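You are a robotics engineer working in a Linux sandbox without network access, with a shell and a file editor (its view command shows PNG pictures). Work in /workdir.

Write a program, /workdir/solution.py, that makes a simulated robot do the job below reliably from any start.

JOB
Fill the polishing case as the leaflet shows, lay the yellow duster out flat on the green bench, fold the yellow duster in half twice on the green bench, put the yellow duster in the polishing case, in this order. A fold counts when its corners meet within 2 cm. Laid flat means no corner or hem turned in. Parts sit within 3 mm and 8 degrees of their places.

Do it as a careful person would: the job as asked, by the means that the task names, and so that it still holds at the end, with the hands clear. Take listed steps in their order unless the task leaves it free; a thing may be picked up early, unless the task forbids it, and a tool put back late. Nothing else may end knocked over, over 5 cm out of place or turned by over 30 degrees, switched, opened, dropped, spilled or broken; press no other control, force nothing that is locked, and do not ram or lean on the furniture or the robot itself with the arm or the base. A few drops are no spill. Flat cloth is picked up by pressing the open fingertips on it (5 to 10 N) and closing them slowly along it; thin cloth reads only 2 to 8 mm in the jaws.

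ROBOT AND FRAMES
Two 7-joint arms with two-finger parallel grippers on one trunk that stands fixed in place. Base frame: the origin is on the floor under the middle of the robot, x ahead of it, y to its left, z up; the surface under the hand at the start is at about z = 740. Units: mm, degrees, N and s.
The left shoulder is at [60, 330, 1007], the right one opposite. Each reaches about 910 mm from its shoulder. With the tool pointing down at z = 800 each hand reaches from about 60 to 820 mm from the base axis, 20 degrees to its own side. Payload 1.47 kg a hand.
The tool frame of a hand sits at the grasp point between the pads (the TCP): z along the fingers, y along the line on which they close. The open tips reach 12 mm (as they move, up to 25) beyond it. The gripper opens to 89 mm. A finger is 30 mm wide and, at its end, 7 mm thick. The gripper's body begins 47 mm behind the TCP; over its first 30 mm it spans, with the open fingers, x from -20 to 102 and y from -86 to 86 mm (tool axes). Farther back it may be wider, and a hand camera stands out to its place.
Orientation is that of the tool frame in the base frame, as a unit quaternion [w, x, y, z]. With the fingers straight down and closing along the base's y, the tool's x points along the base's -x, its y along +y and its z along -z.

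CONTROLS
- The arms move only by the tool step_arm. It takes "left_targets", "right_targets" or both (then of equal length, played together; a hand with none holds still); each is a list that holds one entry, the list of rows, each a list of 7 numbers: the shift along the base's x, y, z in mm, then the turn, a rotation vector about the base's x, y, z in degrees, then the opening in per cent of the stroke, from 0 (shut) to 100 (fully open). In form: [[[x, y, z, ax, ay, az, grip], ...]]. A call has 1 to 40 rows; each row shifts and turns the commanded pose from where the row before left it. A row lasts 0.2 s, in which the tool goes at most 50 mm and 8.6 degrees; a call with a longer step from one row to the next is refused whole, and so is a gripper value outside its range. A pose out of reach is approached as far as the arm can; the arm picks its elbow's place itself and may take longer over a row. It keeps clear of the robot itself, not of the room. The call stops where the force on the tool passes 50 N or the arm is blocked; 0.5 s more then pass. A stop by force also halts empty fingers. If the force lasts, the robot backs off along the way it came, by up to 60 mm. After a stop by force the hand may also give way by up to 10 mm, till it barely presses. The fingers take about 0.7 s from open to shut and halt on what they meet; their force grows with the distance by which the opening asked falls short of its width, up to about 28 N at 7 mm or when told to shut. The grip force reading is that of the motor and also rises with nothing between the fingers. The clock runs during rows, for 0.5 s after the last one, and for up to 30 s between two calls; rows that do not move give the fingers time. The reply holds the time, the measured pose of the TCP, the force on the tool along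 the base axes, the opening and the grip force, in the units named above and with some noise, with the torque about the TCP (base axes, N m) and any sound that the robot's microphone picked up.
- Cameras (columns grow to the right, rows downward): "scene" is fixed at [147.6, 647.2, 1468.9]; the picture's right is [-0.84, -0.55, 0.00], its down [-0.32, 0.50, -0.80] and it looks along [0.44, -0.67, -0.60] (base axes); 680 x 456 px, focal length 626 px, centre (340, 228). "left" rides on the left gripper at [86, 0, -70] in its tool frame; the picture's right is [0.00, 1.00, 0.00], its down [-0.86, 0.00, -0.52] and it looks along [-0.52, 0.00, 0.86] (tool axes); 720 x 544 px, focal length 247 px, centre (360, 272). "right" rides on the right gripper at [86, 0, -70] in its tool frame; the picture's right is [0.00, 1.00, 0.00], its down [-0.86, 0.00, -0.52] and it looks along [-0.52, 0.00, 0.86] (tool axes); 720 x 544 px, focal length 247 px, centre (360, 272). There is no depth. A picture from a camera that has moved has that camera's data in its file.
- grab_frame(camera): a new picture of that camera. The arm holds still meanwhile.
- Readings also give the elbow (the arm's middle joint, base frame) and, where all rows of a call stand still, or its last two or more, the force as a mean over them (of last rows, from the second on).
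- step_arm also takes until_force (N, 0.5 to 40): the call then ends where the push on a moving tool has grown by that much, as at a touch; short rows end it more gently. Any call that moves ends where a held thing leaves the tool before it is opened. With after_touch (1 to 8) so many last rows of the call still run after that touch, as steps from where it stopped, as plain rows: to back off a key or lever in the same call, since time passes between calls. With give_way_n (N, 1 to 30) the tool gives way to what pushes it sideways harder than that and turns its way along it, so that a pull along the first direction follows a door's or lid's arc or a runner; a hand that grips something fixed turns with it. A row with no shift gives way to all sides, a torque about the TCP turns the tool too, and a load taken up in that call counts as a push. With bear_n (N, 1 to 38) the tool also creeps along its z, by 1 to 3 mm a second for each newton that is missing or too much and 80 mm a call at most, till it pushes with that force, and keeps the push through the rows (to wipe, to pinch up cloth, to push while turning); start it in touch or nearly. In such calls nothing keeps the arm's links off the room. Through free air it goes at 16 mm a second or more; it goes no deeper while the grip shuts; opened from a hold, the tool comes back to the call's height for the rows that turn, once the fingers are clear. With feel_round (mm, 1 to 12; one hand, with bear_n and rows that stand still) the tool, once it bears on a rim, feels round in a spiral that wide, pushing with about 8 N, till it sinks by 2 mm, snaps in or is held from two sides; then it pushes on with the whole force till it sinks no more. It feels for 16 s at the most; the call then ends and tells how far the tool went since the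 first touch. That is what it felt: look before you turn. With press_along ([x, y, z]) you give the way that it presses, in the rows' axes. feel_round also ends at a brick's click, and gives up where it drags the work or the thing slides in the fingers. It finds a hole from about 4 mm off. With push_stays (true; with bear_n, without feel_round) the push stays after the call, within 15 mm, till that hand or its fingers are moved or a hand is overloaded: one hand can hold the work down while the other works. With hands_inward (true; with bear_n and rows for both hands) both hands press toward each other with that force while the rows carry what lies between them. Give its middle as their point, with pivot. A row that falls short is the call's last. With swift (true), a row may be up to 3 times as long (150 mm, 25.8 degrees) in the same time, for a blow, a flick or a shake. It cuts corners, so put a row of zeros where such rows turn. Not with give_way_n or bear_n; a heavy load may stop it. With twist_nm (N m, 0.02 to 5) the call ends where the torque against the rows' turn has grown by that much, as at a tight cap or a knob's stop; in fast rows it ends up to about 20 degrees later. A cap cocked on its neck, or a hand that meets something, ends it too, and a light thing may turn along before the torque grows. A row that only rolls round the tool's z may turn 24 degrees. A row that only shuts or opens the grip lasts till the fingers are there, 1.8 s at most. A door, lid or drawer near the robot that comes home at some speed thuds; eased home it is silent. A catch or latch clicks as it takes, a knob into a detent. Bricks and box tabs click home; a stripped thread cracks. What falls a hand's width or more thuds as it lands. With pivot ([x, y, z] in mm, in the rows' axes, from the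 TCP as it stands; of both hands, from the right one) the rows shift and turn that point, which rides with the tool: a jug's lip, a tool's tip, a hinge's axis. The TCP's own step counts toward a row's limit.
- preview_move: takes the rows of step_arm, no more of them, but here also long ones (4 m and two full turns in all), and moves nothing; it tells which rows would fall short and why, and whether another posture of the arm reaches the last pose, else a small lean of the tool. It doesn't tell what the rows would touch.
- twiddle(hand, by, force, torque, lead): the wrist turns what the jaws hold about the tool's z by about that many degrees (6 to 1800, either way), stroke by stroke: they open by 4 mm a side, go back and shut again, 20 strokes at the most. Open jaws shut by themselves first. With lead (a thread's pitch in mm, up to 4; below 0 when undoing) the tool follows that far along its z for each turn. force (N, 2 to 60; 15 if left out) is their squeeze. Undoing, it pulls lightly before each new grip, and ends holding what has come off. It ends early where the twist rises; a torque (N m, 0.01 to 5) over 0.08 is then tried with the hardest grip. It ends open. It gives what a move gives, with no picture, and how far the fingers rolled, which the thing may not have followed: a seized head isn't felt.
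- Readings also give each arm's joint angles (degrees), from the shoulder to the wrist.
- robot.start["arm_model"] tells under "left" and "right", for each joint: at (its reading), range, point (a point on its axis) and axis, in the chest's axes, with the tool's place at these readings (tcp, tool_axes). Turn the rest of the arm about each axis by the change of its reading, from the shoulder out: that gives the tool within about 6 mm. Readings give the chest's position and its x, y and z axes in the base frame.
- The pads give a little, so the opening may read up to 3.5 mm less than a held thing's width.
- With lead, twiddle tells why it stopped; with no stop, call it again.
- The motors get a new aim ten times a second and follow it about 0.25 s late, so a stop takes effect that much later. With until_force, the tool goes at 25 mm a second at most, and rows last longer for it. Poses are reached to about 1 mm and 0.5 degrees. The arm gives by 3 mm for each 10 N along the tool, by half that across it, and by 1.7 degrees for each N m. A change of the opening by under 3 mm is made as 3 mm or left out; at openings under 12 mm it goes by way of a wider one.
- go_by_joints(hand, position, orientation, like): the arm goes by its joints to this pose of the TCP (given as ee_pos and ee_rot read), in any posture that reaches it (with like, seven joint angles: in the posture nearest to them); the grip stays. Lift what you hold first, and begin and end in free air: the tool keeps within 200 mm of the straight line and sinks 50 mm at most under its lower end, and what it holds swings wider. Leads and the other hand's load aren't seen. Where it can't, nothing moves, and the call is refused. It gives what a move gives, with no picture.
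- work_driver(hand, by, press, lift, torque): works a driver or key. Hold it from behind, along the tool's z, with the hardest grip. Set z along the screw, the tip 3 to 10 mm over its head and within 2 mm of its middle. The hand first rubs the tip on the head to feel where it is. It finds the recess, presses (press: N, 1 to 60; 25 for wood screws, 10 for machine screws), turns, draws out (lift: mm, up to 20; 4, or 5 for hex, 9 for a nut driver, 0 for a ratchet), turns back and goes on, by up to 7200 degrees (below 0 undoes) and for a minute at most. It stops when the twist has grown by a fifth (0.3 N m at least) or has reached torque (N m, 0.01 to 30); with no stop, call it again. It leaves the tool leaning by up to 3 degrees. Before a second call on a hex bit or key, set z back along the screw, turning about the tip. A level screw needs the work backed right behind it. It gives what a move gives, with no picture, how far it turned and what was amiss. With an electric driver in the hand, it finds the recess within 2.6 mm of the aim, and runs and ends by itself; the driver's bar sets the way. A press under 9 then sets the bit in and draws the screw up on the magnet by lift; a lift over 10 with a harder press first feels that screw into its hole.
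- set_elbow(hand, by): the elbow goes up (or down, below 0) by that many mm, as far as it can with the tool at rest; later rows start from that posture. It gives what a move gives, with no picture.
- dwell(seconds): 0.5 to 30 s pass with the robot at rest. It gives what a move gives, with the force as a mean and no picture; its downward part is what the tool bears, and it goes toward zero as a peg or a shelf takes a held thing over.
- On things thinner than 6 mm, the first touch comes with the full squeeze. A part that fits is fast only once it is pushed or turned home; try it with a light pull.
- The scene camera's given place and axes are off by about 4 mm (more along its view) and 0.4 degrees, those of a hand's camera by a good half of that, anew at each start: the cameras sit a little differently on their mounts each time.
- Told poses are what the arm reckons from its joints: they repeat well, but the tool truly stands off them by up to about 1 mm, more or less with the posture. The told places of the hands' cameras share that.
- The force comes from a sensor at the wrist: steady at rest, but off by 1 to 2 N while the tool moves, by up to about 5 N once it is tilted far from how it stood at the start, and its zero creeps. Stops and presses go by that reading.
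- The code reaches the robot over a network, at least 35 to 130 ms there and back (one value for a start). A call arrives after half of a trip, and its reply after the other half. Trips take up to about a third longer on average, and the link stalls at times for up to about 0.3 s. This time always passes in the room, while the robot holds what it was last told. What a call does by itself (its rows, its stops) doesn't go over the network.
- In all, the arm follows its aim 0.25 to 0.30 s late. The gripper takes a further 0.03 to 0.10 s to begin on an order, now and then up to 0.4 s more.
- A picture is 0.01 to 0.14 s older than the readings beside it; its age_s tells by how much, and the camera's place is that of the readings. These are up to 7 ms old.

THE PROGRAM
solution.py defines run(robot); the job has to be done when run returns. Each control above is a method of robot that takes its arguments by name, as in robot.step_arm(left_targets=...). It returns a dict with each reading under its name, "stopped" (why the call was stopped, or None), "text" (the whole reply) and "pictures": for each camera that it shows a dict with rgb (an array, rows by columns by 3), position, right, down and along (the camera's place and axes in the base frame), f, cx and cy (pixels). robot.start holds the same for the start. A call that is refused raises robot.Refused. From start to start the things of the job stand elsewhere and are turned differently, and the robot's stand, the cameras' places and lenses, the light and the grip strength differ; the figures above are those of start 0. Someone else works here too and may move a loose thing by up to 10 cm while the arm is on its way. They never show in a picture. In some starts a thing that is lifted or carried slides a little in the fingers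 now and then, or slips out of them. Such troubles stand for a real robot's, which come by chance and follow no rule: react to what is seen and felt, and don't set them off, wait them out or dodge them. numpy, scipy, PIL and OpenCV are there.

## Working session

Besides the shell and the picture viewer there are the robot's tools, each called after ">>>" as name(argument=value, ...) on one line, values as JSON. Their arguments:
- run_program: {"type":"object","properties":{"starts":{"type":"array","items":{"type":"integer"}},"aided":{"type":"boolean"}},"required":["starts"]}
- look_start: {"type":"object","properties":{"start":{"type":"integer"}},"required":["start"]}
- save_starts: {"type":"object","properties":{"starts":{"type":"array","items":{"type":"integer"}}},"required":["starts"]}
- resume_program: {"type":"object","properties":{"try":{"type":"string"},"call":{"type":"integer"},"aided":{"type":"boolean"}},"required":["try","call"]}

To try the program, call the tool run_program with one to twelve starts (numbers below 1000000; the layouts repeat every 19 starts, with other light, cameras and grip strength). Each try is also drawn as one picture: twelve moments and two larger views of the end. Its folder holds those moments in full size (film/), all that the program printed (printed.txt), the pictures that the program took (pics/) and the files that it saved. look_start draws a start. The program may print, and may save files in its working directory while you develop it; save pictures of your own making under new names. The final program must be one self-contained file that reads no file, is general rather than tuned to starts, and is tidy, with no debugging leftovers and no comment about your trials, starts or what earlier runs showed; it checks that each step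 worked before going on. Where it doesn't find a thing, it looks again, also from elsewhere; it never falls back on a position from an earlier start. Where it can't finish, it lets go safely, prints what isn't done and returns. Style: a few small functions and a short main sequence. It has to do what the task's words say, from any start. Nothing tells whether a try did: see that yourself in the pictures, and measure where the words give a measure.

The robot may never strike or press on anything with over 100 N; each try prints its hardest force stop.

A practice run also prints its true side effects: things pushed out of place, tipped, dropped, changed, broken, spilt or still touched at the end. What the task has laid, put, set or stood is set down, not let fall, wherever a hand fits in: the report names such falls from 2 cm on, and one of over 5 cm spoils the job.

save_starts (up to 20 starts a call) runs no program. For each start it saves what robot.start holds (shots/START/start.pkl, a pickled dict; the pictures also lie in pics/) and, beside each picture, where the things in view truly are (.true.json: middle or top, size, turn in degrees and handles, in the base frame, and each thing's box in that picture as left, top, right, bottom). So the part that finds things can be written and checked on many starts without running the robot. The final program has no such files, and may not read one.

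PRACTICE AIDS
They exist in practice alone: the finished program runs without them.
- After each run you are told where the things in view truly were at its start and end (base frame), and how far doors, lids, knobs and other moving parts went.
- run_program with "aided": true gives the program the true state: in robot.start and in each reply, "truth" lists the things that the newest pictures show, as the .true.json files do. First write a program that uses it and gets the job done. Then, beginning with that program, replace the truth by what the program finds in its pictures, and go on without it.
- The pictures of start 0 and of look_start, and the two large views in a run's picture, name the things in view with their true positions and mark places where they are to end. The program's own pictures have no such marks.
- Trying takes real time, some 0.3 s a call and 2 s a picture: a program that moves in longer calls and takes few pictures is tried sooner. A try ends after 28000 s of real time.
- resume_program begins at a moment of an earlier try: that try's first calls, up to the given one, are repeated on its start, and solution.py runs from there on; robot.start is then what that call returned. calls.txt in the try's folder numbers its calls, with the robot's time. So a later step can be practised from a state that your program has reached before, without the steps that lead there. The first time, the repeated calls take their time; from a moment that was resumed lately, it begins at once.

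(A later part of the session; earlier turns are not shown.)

View /workdir/dev/a.png

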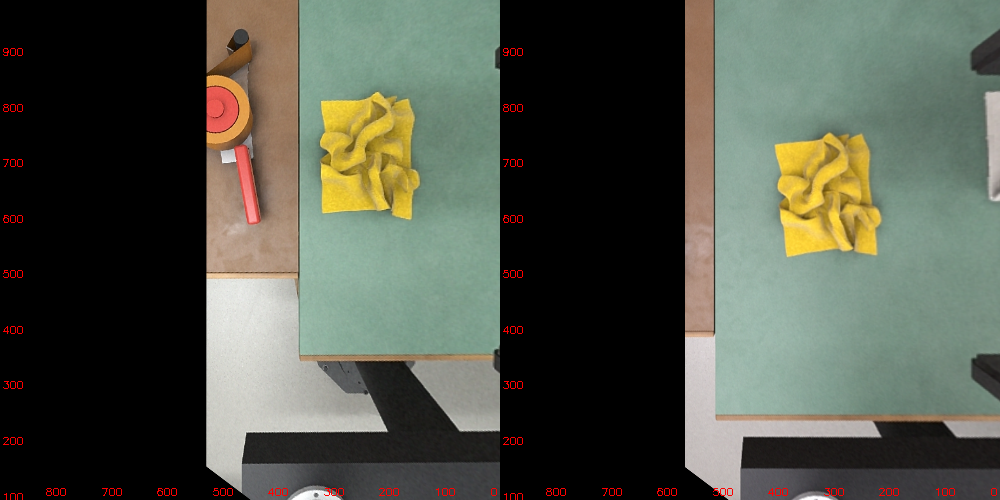

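```bash
cd /workdir && cat dev/t.sh && ls src dev && wc -l src/*.py && cat src/a_core.py
```

```text
#!/bin/bash
# tidy build
cd /workdir; cat src/a_core.py src/b_see.py src/c_case.py src/d_cloth.py src/e_main.py | sed -E '/^\s*(note|probe|delta)\(/d; s/except Trouble as e:/except Trouble:/' > solution.py; python3 -m py_compile solution.py && ls -d runs/* | tail -1
dev:
a.png
b.png
b.sh
base.py
cl.py
crop.sh
data.py
e1.py
e10.py
e11.py
e12.py
e13.py
e14.py
e15.py
e16.py
e17.py
e18.py
e19.py
e2.py
e3.py
e4.py
e5.py
e6.py
e7.py
e8.py
e9.py
ex.py
fake.py
fold2_edge.py
fold2_mid.py
hook.py
last.sh
lib.py
lr.py
m1.py
m2.py
m3.py
m4.py
m5.py
m_left.png
m_right.png
m_scene.png
mont.py
montage.py
pm.py
rect.py
rp.py
side.py
src_w6
src_w7
strip.py
t.sh
tr_Y.py
tr_Yp.py
truths.py
w.py
wrap.py
x.py
x_2.py
x_c.py
x_fold1.py
x_full.py
x_n.py
x_p.py
x_t.py

src:
a_core.py
b_see.py
c_case.py
d_cloth.py
e_main.py
  229 src/a_core.py
   82 src/b_see.py
  237 src/c_case.py
  289 src/d_cloth.py
   52 src/e_main.py
  889 total
"""Fill the polishing case, lay the duster flat, fold it twice and put it in the case.

Lengths are in mm and angles in degrees, in the base frame. A hand's pose is that of the point
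between its shut fingertips. At yaw 0 the hand's camera is on the robot's side; lean tips the hand
toward its camera, tilt turns it so that one finger stands lower than the other.
"""
import itertools

import cv2
import numpy as np
from scipy import ndimage, optimize
from scipy.spatial.transform import Rotation

BENCH = 740.0       # height of the bench top
TIP = 24.0          # shut fingertips beyond the TCP
OPEN = 88.8         # widest gap of the jaws
HANDS = ('left', 'right')
SHOULDER = {'left': np.array([60.0, 330.0]), 'right': np.array([60.0, -330.0])}
KEEP = np.nan       # in a pose: leave this value as it is


class Trouble(Exception):
    """A step did not come out as it should."""


# ---------------------------------------------------------------- geometry

def unit(v):
    return np.asarray(v, float) / np.linalg.norm(v)


def heading(v):
    return np.degrees(np.arctan2(v[1], v[0]))


def toward(angle):
    return np.array([np.cos(np.radians(angle)), np.sin(np.radians(angle))])


def left_of(v):
    return np.array([-v[1], v[0]])


def pose(xy=(KEEP, KEEP), z=KEEP, yaw=KEEP, lean=0.0, tilt=0.0, gap=KEEP):
    return np.array([xy[0], xy[1], z, yaw, lean, tilt, gap], float)


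def stay(gap=KEEP):
    return pose(lean=KEEP, tilt=KEEP, gap=gap)


def attitude(p):
    return Rotation.from_euler('ZXY', [p[3], p[5], 180 - p[4]], degrees=True)


def pose_of(point, turn, gap=KEEP):
    yaw, tilt, lean = (turn * Rotation.from_euler('y', 180, degrees=True)).as_euler('ZXY', degrees=True)
    return pose(point, point[2], yaw, -lean, tilt, gap)


def place(points, p):
    """Points given in a pose's own axes (z down, y along the closing line), in the base frame."""
    return p[:3] + attitude(p).apply(np.array(points, float))


def offset(p, shift=(0, 0, 0), spin=0.0, gap=KEEP):
    """The pose shifted along its own axes and spun round its own z."""
    return pose_of(place(shift, p), attitude(p) * Rotation.from_euler('z', spin, degrees=True), gap)


def carried(p, before, after):
    """Where p gets to when it is fixed to something that goes from one pose to another."""
    turn = attitude(after) * attitude(before).inv()
    return pose_of(after[:3] + turn.apply(p[:3] - before[:3]), turn * attitude(p))


def tcp(p):
    return place([0, 0, -TIP], p)


def wrist_yaw(hand, xy, yaw):
    """The same yaw, counted so that the wrist never rolls through its end stop."""
    stop = heading(xy - SHOULDER[hand])
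    return stop + (yaw - stop) % 360


# ---------------------------------------------------------------- robot

class View:
    """A picture with its camera's geometry."""

    def __init__(self, picture, error=(0, 0, 0)):
        self.rgb = np.asarray(picture['rgb'], np.float32)
        self.axes = np.array([picture[k] for k in ('right', 'down', 'along')], float)
        self.origin = np.array(picture['position'], float) - error
        self.focal, self.centre = picture['f'], np.array([picture['cx'], picture['cy']]) - 0.5

    def pixels(self, points):
        local = (np.asarray(points, float) - self.origin) @ self.axes.T
        return local[..., :2] / np.maximum(local[..., 2:], 1) * self.focal + self.centre

    def on_level(self, pixels, z):
        """Where these pixels' rays meet the level z."""
        local = (np.asarray(pixels, float) - self.centre) / self.focal
        rays = local @ self.axes[:2] + self.axes[2]
        return self.origin[:2] + rays[..., :2] * (z - self.origin[2]) / np.minimum(rays[..., 2:], -1e-3)

    def sample(self, image, points, outside=0):
        """The image's values at a grid of points in space."""
        where = self.pixels(points).astype(np.float32)
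        return cv2.remap(image, where[..., 0], where[..., 1], cv2.INTER_LINEAR, borderValue=[outside] * 3)


def grid(low, high, z, step=1.0):
    xs, ys = (np.arange(a, b, step) for a, b in zip(low, high))
    return np.stack(np.meshgrid(xs, ys, [z], indexing='ij'), -1)[:, :, 0]


class Rig:
    """The two arms, driven by poses."""

    def __init__(self, robot):
        self.robot, self.state = robot, robot.start
        self.asked = {h: self.gap(h) for h in HANDS}
        self.camera_error = {h: np.zeros(3) for h in HANDS}      # in the tool's axes

    def gap(self, hand):
        return self.state[hand + '_finger_gap']

    def force(self, hand):
        return np.array(self.state[hand + '_force'])

    def at(self, hand):
        turn = Rotation.from_quat(np.roll(self.state[hand + '_ee_rot'], -1))
        p = pose_of(self.state[hand + '_ee_pos'] + turn.apply([0, 0, TIP]), turn, self.asked[hand])
        p[3] = wrist_yaw(hand, p[:2], p[3])
        return p

    def path(self, ways, speed):
        """For each hand the poses, row by row, through its waypoints; the hands keep in step."""
        path = {h: [self.at(h)] for h in ways}
        for goals in zip(*ways.values()):
            legs = {}
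            for hand, goal in zip(ways, goals):
                start = path[hand][-1]
                goal = np.where(np.isnan(goal), start, goal)
                goal[3] = wrist_yaw(hand, goal[:2], goal[3])
                legs[hand] = start, goal
            count = int(max(max(np.linalg.norm(b[:3] - a[:3]) / speed, np.linalg.norm(b[3:6] - a[3:6]) / 7.5)
                            for a, b in legs.values())) + 1
            for hand, (a, b) in legs.items():
                path[hand] += [np.append(a[:6] + (b - a)[:6] * (k + 1) / count, b[6]) for k in range(count)]
        return path

    def play(self, path, **options):
        rows = {h: [[*(tcp(b) - tcp(a)), *(attitude(b) * attitude(a).inv()).as_rotvec(degrees=True),
                     np.clip(100 * b[6] / OPEN, 0, 100)] for a, b in zip(p, p[1:])] for h, p in path.items()}
        for first in range(0, max(map(len, rows.values())), 40):
            part = {h + '_targets': [np.array(r[first:first + 40]).tolist()] for h, r in rows.items()}
            self.state = self.robot.step_arm(**part, **options)
            if self.state['stopped']:
                break
        self.asked.update({h: p[-1][6] for h, p in path.items()})
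        return self.state['stopped']

    def move(self, ways, speed=40.0, **options):
        """Move the hands through their waypoints, at most `speed` mm a row. Returns why it stopped.

        A slow move goes on once more after a stop by a force that does not last.
        """
        path = self.path(ways, speed)
        stopped = self.play(path, **options)
        if stopped and 'force' in stopped and speed <= 30 and not options:
            done = np.argmin(sum(np.linalg.norm((p[:-1] - self.at(h))[:, :6], axis=1) for h, p in path.items()))
            stopped = self.play(self.path({h: p[done + 1:] for h, p in path.items()}, speed))
        missed = [h for h, p in path.items() if np.linalg.norm(self.at(h)[:3] - p[-1][:3]) > 25]
        if missed and not options:
            raise Trouble(f'the {missed[0]} hand did not get there: {stopped or "out of reach"}')
        return stopped

    def go(self, hand, *way, **options):
        return self.move({hand: way}, **options)

    def press(self, hands, force):
        self.move({h: [stay()] * 3 for h in hands}, bear_n=force)

    def rise(self, hands, z):
        self.move({h: [pose(z=max(z, self.at(h)[2]), lean=KEEP, tilt=KEEP)] for h in hands})

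    def unwind(self, hand, goal):
        """Go to a pose by the joints, into the plain elbow-up posture."""
        side = 1 if hand == 'right' else -1
        azimuth = heading(goal[:2] - SHOULDER[hand])
        like = [side * azimuth, 10, 0, 110, 0, 65, side * (180 - (goal[3] - azimuth) % 360)]
        self.state = self.robot.go_by_joints(hand=hand, position=tcp(goal).tolist(), like=np.array(like).tolist(),
                                             orientation=np.roll(attitude(goal).as_quat(), 1).tolist())

    def look(self, hand):
        self.go(hand, stay(), stay(), stay())
        picture = self.robot.grab_frame(camera=hand)['pictures'][hand]
        return View(picture, attitude(self.at(hand)).apply(self.camera_error[hand]))

    def look_from(self, hand, xy, z, yaw):
        """A picture with the camera straight over xy and the fingertips at z."""
        self.rise([hand], z)
        self.go(hand, pose(xy + 86 * toward(yaw), KEEP, yaw), pose(z=z))
        return self.look(hand)

    def calibrate(self, hand, yaw, seen, seen_opposite, height_error=0.0):
        """Learn the camera's offset from one point's place as seen at this yaw and at the opposite one."""
        error = np.append((seen - seen_opposite) / 2, height_error)
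        self.camera_error[hand] += attitude(pose(yaw=yaw)).inv().apply(error)

    def look_down(self, hand, xy, height, yaw):
        """A picture from that height over the bench, with xy in the part that the fingers leave free."""
        spot = xy + toward(yaw) * (86 - 0.22 * height)
        reach = spot - SHOULDER[hand]
        spot = SHOULDER[hand] + unit(reach) * min(np.linalg.norm(reach), 560)
        self.go(hand, pose(spot, BENCH + height - 70 - TIP, yaw, gap=OPEN))
        return self.look(hand)


REST = {'left': pose((420, 400), 1000, 270, gap=OPEN), 'right': pose((420, -300), 1000, 90, gap=OPEN)}


def park(rig, hand):
    rig.rise([hand], 900)
    rig.go(hand, REST[hand])
```

```bash
cd /workdir && cat src/d_cloth.py src/e_main.py
```

```text
# ---------------------------------------------------------------- the duster

SIDE = 300.0        # the duster's edge
BITE = 48.0         # length of cloth that a pinch gathers


class Site:
    """Where the duster is laid out (its near right corner) and where its folded strip goes (the middle)."""

    def __init__(self, rig, case):
        y = case.pose[1]
        view = rig.look_from('right', (case.front + 100, y + 130), 1040, 90)
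        lane = grid((case.front + 45, y + 60), (case.front + 110, y + 300), BENCH + 8)
        taken = np.median(view.sample(tint(view, 'green'), lane), axis=0) < 0.3
        self.front, self.free_from = case.front, lane[0, taken, 1].max(initial=y + 150) + 5
        x = np.clip(case.front + 40, 285, 375)
        self.corner = np.array([x, max(self.free_from + 30, -60)])
        self.strip = np.array([max(x + 160, 475), max(self.free_from + 65, -25) + 75])


def yellow(rgb):
    """Above 0 on the duster, below 0 on the green bench and on grey things."""
    r, g, b = np.moveaxis(rgb, -1, 0)
    return (np.minimum(r, 1.25 * g) - b) / (r + g + b + 30) - 0.09


def duster_patch(view, low, high, z=BENCH + 2, least=0.0):
    """The duster's silhouette within a box, as points a millimetre apart, and whether all of it shows."""
    points = grid(low, high, z)
    score = view.sample(yellow(cv2.GaussianBlur(view.rgb, (0, 0), 0.7)), points, outside=-1)
    labels, _ = ndimage.label(ndimage.binary_opening(score > least, iterations=2))
    votes = np.bincount(labels[score > 0.16], minlength=2)[1:]
    if votes.max() < 2500:
        return None, False
    patch = ndimage.binary_fill_holes(labels == votes.argmax() + 1)
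    patch = ndimage.binary_dilation(patch, iterations=4, mask=patch | (score > least))
    columns, rows = view.pixels(points[patch]).T
    height, width = view.rgb.shape[:2]
    whole = min(columns.min(), rows.min(), width - columns.max(), 0.56 * height - rows.max()) > 3
    return points[patch][:, :2], whole


def find_duster(rig, site, guess, height=450, yaw=270):
    """Look at the duster from above until all of it is in the picture."""
    others = [site.corner + (300, 400), site.corner + (150, 100), site.corner + (300, 200)]
    for _ in range(5):
        view = rig.look_down('left', guess, height, yaw)
        patch, whole = duster_patch(view, (site.front + 1, site.free_from), site.corner + (720, 620))
        if whole:
            return patch
        if patch is None and not others:
            break
        guess = others.pop() if patch is None else (patch.min(0) + patch.max(0)) / 2
        height = min(height + 50, 520)
    raise Trouble('the duster is not to be seen')


def corners_of(patch):
    """The four corners of a silhouette, anticlockwise from the near right one."""
    hull = cv2.approxPolyDP(cv2.convexHull(patch.astype(np.float32)), 3, True)[:, 0].astype(float)
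    bulk = [np.mean(np.linalg.norm(patch - p, axis=1) < 25) * len(patch) / (np.pi * 25 ** 2) for p in hull]

    def merit(pick):
        return cv2.contourArea(hull[list(pick)].astype(np.float32)) * (1 - np.mean([bulk[i] for i in pick]))

    if len(hull) < 4:
        raise Trouble('the duster shows no four corners')
    corners = hull[list(max(itertools.combinations(range(len(hull)), 4), key=merit))]
    return np.roll(corners, -corners.sum(1).argmin(), axis=0)


def inside(patch, corner):
    """A spot for the fingertips just inside a corner."""
    return corner + 28 * unit(patch[np.linalg.norm(patch - corner, axis=1) < 35].mean(0) - corner)


def edge_along(patch, start, direction, width=12):
    """The silhouette's last point on the line from start in that direction."""
    offsets = np.empty((0, 2)) if patch is None else patch - start
    lane = offsets[np.abs(offsets @ left_of(direction)) < width] @ direction
    if not len(lane):
        raise Trouble('the duster has lost its shape')
    return start + direction * np.sort(lane)[-min(len(lane), 6)]


def slide(rig, strokes):
    """Press the shut fingertips on the cloth and draw it from one spot to another."""
    rig.move({h: [pose(a, 860, REST[h][3], gap=0), pose(a, BENCH + 4)] for h, (a, _) in strokes.items()})
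    rig.press(strokes, 4)
    rig.move({h: [pose(b)] for h, (_, b) in strokes.items()}, speed=12, bear_n=4)
    rig.rise(strokes, 860)


def lay_flat(rig, site):
    """Draw the corners out to those of a square until the duster covers all of it. Returns its silhouette."""
    square = site.corner + np.array([(0, 0), (SIDE, 0), (SIDE, SIDE), (0, SIDE)])
    spots = square + 20 * np.array([(1, 1), (-1, 1), (-1, -1), (1, -1)])
    guess = site.corner + (330, 350)
    for _ in range(12):
        patch = find_duster(rig, site, guess)
        corners = corners_of(patch)
        off = np.linalg.norm(corners - square, axis=1)
        sides = np.linalg.norm(corners - np.roll(corners, 1, axis=0), axis=1)
        if off.max() < 14 and sides.min() > SIDE - 10 and len(patch) > 0.955 * SIDE ** 2:
            return patch
        grips = np.array([inside(patch, c) for c in corners])
        goals = np.where(off[:, None] < 25, grips + square - corners, spots)
        if np.linalg.norm(grips[0] - SHOULDER['right']) > 670:
            slide(rig, {'left': (grips[0], spots[0] + (60, 40))})
            guess = spots[0] + (170, 150)
            continue
        left, right = (3, 0) if off[[0, 3]].max() > min(15, off[[1, 2]].max()) else (2, 1)
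        slide(rig, {'left': (grips[left], goals[left]), 'right': (grips[right], goals[right])})
        park(rig, 'right')
        guess = square.mean(0)
    raise Trouble('the duster does not lie flat')


def measure_flat(rig, site, patch):
    """The flat duster's silhouette, freed of the left camera's offset by two opposite looks."""
    one, other = (find_duster(rig, site, patch.mean(0), 400, yaw) for yaw in (90, 270))
    rig.calibrate('left', 90, one.mean(0), other.mean(0))
    return other + (one.mean(0) - other.mean(0)) / 2


def check_size(patch, length, width, slack=32):
    sides = sorted(cv2.minAreaRect(patch.astype(np.float32))[1])
    if np.abs(np.subtract(sides, (width, length))).max() > slack or len(patch) < 0.85 * length * width:
        raise Trouble(f'the duster measures {sides[1]:.0f} by {sides[0]:.0f} mm')


def closing(start, slip=0.0, until=15, step=6, steepest=5):
    """Waypoints on which the jaws close slowly from this pose; the hand goes `slip` mm along its closing line."""
    gaps = [*np.arange(start[6] - step, until, -step)] + [0, 0, 0] * (until <= 15)
    along = left_of(toward(start[3])) * slip / start[6]
    tilts = [np.clip(start[5] * (start[6] + 7) / (g + 7), -steepest, steepest) for g in gaps]
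    return [pose(start[:2] + along * (start[6] - g), KEEP, start[3], start[4], t, g) for g, t in zip(gaps, tilts)]


def pinch(rig, starts, force, slips=None):
    """Set the open fingertips on the cloth, press and gather it between them. Returns the jaws' gaps."""
    rig.move({h: [pose(p, BENCH + 50, *p[3:]), pose(p, BENCH + 3 + 0.26 * p[4], *p[3:])] for h, p in starts.items()})
    rig.press(starts, force)
    rig.move({h: closing(p, slips[h] if slips else 0) for h, p in starts.items()}, bear_n=force)
    return [rig.gap(h) for h in starts]


def together(rig, *stages, **options):
    """Move both hands; each stage is a pair of poses, left and right."""
    return rig.move(dict(zip(HANDS, zip(*stages))), **options)


def fold_first(rig, site):
    """Lift the flat duster by its middle line, turn it, and lay it down with the fold toward the case."""
    patch = measure_flat(rig, site, lay_flat(rig, site))
    corners = corners_of(patch)
    ends = (corners[2] + corners[3]) / 2, (corners[0] + corners[1]) / 2
    line = unit(ends[0] - ends[1])
    ends = edge_along(patch, ends[0], line) - 19 * line, edge_along(patch, ends[1], -line) + 19 * line
    middle, half = (ends[0] + ends[1]) / 2, np.linalg.norm(ends[0] - ends[1]) / 2

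    def hands(xy, z, angle, gap=KEEP, tilt=0):
        return [pose(xy + side * half * toward(angle), z, angle + 180, 0, tilt * (side < 0), gap) for side in (1, -1)]

    start, angle = heading(line), 8.0
    across = -left_of(toward(angle))
    crease = site.strip + 75 * across
    hang = crease - 230 * across
    for hand, over in zip(HANDS, hands(middle, 940, start)):
        rig.unwind(hand, over)
    together(rig, hands(middle, 900, start, BITE))
    if not all(1 < gap < 3.6 for gap in pinch(rig, dict(zip(HANDS, hands(middle, BENCH, start, BITE))), 7)):
        raise Trouble('the pinch did not raise one clean ridge')
    together(rig, *[hands(middle + (hang - middle) * k, 905, start + (angle - start) * k)
                    for k in np.linspace(0, 1, 6)], speed=20)
    together(rig, *[hands(crease - across * s, z, angle, tilt=tilt) for s, z, tilt in
                    ((230, 905, 0), (230, 892, 0), (120, 870, 0), (30, 800, -20), (0, 758, -25))], speed=30)
    together(rig, hands(crease, 758, angle, 40, -25), speed=15)
    together(rig, hands(crease + across * 15, 820, angle, tilt=-15), speed=30)
    together(rig, [pose(site.strip + (60, 130), 960, 270), pose(site.strip + (-100, -150), 960, 100)])


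def shows_duster(view, spots):
    return np.max(view.sample(yellow(view.rgb), np.insert([spots], 2, BENCH, axis=2))) > 0.1


def fold_second(rig, site, bite=56, short=38.5):
    """Take the strip's far end, both layers, and lay it over on the near end."""
    patch = find_duster(rig, site, site.strip, 300)
    check_size(patch, SIDE, SIDE / 2)
    corners = corners_of(patch)
    probe(rig, 'b0')
    way = unit(corners[3] - corners[2])
    across = left_of(way)
    width = (edge_along(patch, corners[2] + way * 30, across) - corners[2]) @ across
    lanes = {'left': 25, 'right': width - 22}
    far = {h: edge_along(patch, corners[2] + across * lanes[h], -way, 15) for h in HANDS}
    near = {h: edge_along(patch, corners[3] + across * lanes[h], way) for h in HANDS}
    yaw = {'left': heading(across), 'right': heading(-across)}
    lean, ahead = {'left': 0, 'right': 10}, {'left': -1, 'right': 1}

    def hands(share, z, tilt, more=0.0, gap=KEEP, spread=5, aside=0):
        """Poses at that share of the way, `more` mm further on, pointing back by tilt."""
        return [pose(far[h] + (near[h] - far[h]) * share + way * more + across * aside, z,
                     yaw[h], lean[h] + spread, -tilt * ahead[h], gap) for h in HANDS]

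    starts = dict(zip(HANDS, hands(0, BENCH, 0, bite / 2 - 3, bite, 0)))
    starts['left'][5] = -1.9
    for hand, p in starts.items():
        rig.unwind(hand, pose(p[:2] - toward(p[3]) * 100, 940, p[3]))
    rig.move({h: [pose(p[:2] - toward(p[3]) * 40, 860, *p[3:])] for h, p in starts.items()})
    pinch(rig, starts, 11, {h: ahead[h] * bite / 2 for h in HANDS})
    together(rig, hands(0, 790, 0, bite + 8), hands(0.32, 830, 0), speed=12)
    probe(rig, 'lift2')
    if rig.gap('left') < 2.55 or rig.gap('right') < 1 or shows_duster(rig.look('left'), [far[h] + way * 15 for h in HANDS]):
        together(rig, hands(0, 775, 0, 45), hands(0, 750, 0, 25), hands(0, 750, 0, 25, 40), hands(0, 790, 0, 0), speed=10)
        together(rig, hands(0, 790, 0, 80, 0), hands(0, 745, 0, 80), hands(0, 745, 0, -10), hands(0, 860, 0), speed=12)
        raise Trouble('the hands do not hold both layers')
    together(rig, hands(0.5, 843, 5), hands(0.68, 820, 12), hands(0.76, 796, 17), speed=12)
    for hand in HANDS:      # the lower half may have slid meanwhile
        patch, _ = duster_patch(rig.look(hand), near[hand] - 70, near[hand] + 70)
        note('near', hand, edge_along(patch, near[hand], way) - near[hand], (edge_along(patch, near[hand] - way * 15, across * ahead[hand]) - near[hand]) @ across)
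        near[hand] = edge_along(patch, near[hand], way)
    together(rig, hands(1, 761, 22, -short), speed=12)
    probe(rig, 'b')
    together(rig, hands(1, 761, 22, -short, 40), hands(1, 808, 8, 30 - short), speed=8)
    together(rig, hands(1, 825, 0, -30, 0), speed=30)
    probe(rig, 'let2')
    together(rig, hands(1, 780, 0, -56, aside=-8), hands(1, 744, 0, -12, aside=-8), speed=8)    # pat the corners down
    rig.rise(HANDS, 860)
    rig.go('right', pose(near['right'] + across * 100, 900, yaw['right']))


def take_packet(rig, site, deep=76):
    """The left hand raises the last fold, and the right hand takes all layers there by their faces.

    Returns the pose of the packet's middle, moved on by the length that the fingers gathered.
    """
    patch = find_duster(rig, site, site.strip - (70, 0), 300)
    check_size(patch, SIDE / 2, SIDE / 2)
    corners = corners_of(patch)
    across = unit(corners[1] - corners[2])
    way = -left_of(across)
    end, middle = (edge_along(patch, corners[2] + across * lane, -way, 15) for lane in (22, 85))
    start = pose(end + way * 26, BENCH + 3, heading(across), 0, -1, 62)
    grip = pose(middle + way * (deep - 42), BENCH - 3, heading(-across), 0, 2, 84)
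    rig.unwind('left', pose(end - across * 100, 940, start[3]))
    rig.unwind('right', pose(grip[:2] + across * 130, 940, grip[3]))
    rig.go('left', pose(start, 800, *start[3:]), start)
    rig.press(['left'], 14)
    rig.go('left', *closing(start, -31, 22, 4), bear_n=14)
    held = end + way * 55
    rig.go('left', pose(held - way * 6, rig.at('left')[2] + 19, gap=0), pose(held), stay())
    rig.go('left', pose(held + way * 2, BENCH + 23, lean=28), speed=8)
    rig.go('right', pose(grip[:2] + across * 60, 880, *grip[3:]), pose(grip, 815, *grip[3:]), grip, speed=25)
    rig.move({'right': [stay()] * 3}, bear_n=6, push_stays=True)
    rig.go('left', pose(held + way * 12, BENCH + 27, lean=KEEP), speed=8)
    rig.go('right', *closing(grip, 40, 15, 4, 12), bear_n=6)
    rig.go('left', stay(30), stay())
    rig.go('left', pose(held - across * 50, 830, lean=28), pose(held - across * 200, 900, 270, gap=OPEN), speed=25)
    if rig.gap('right') < 1:
        raise Trouble('the fingers did not get the folded duster')
    centre = corners.mean(0)
    return pose(centre + way * ((middle - centre) @ way + deep), BENCH, heading(way))


def put_in_case(rig, case, packet):
    """Lift the packet, trail it in over the case's near wall and lay it down."""
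    held = rig.at('right')
    held[5] = 0

    def carry(*poses, speed=12):
        rig.go('right', *[np.append(carried(held, packet, p)[:6], p[6]) for p in poses], speed=speed)

    def over(x, z, gap=KEEP):
        return pose(case.at(x, -48), z, case.pose[3], gap=gap)

    carry(*[pose(packet[:2] + toward(packet[3]) * s, z, packet[3]) for s, z in ((10, 778), (50, 848), (50, 880))])
    carry(over(-140, 880), speed=20)
    carry(over(-135, 860), over(-90, 838), over(-16, 800), over(8, 775), over(14, 763))
    carry(over(22, 763, 30), over(29, 788), over(49, 838), speed=8)


def check_in_case(rig, case):
    view = rig.look_from('right', case.at(0, -20), 950, 90)
    patch, _ = duster_patch(view, case.at(0, -48) - 200, case.at(0, -48) + 200, INLAY - 12, 0.17)
    if patch is None or np.abs(patch - case.at(0, -48)).max() > 104:
        raise Trouble('the duster does not lie within the case')


# ---------------------------------------------------------------- the job

def let_go(rig):
    """Lower whatever is still held, open the hands and take them clear."""
    for hand in HANDS:
        try:
            if rig.asked[hand] == 0 and rig.gap(hand) > 1:
                rig.go(hand, pose(z=BENCH + 12, lean=KEEP, tilt=KEEP), until_force=4)
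            rig.go(hand, stay(rig.gap(hand) + 25), stay())
            rig.rise([hand], 940)
        except (Trouble, rig.robot.Refused):
            continue


def attempt(step, rig, *things):
    """Do a step that checks itself, and begin it anew where it goes wrong."""
    for _ in range(3):
        try:
            return step(rig, *things)
        except Trouble as e:
            note('TROUBLE', e)
            let_go(rig)
            for hand in HANDS:
                park(rig, hand)
    return step(rig, *things)


def run(robot):
    rig = Rig(robot)
    steps = ['fill the case', 'lay the duster flat', 'fold it twice', 'put it in the case']
    try:
        for hand in HANDS:
            rig.unwind(hand, REST[hand])
        case = Case(rig)
        fill_case(rig, case)
        steps.pop(0)
        site = Site(rig, case)
        park(rig, 'right')
        lay_flat(rig, site)
        steps.pop(0)
        attempt(fold_first, rig, site)
        attempt(fold_second, rig, site)
        steps.pop(0)
        case.measure(rig, rig.look_from('right', case.at(*PLACES['red']), OVER, 90))
        put_in_case(rig, case, attempt(take_packet, rig, site))
        check_in_case(rig, case)
        park(rig, 'right')
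    except (Trouble, robot.Refused) as trouble:
        let_go(rig)
        print(f'Not done: {", ".join(steps)} ({trouble})')
```

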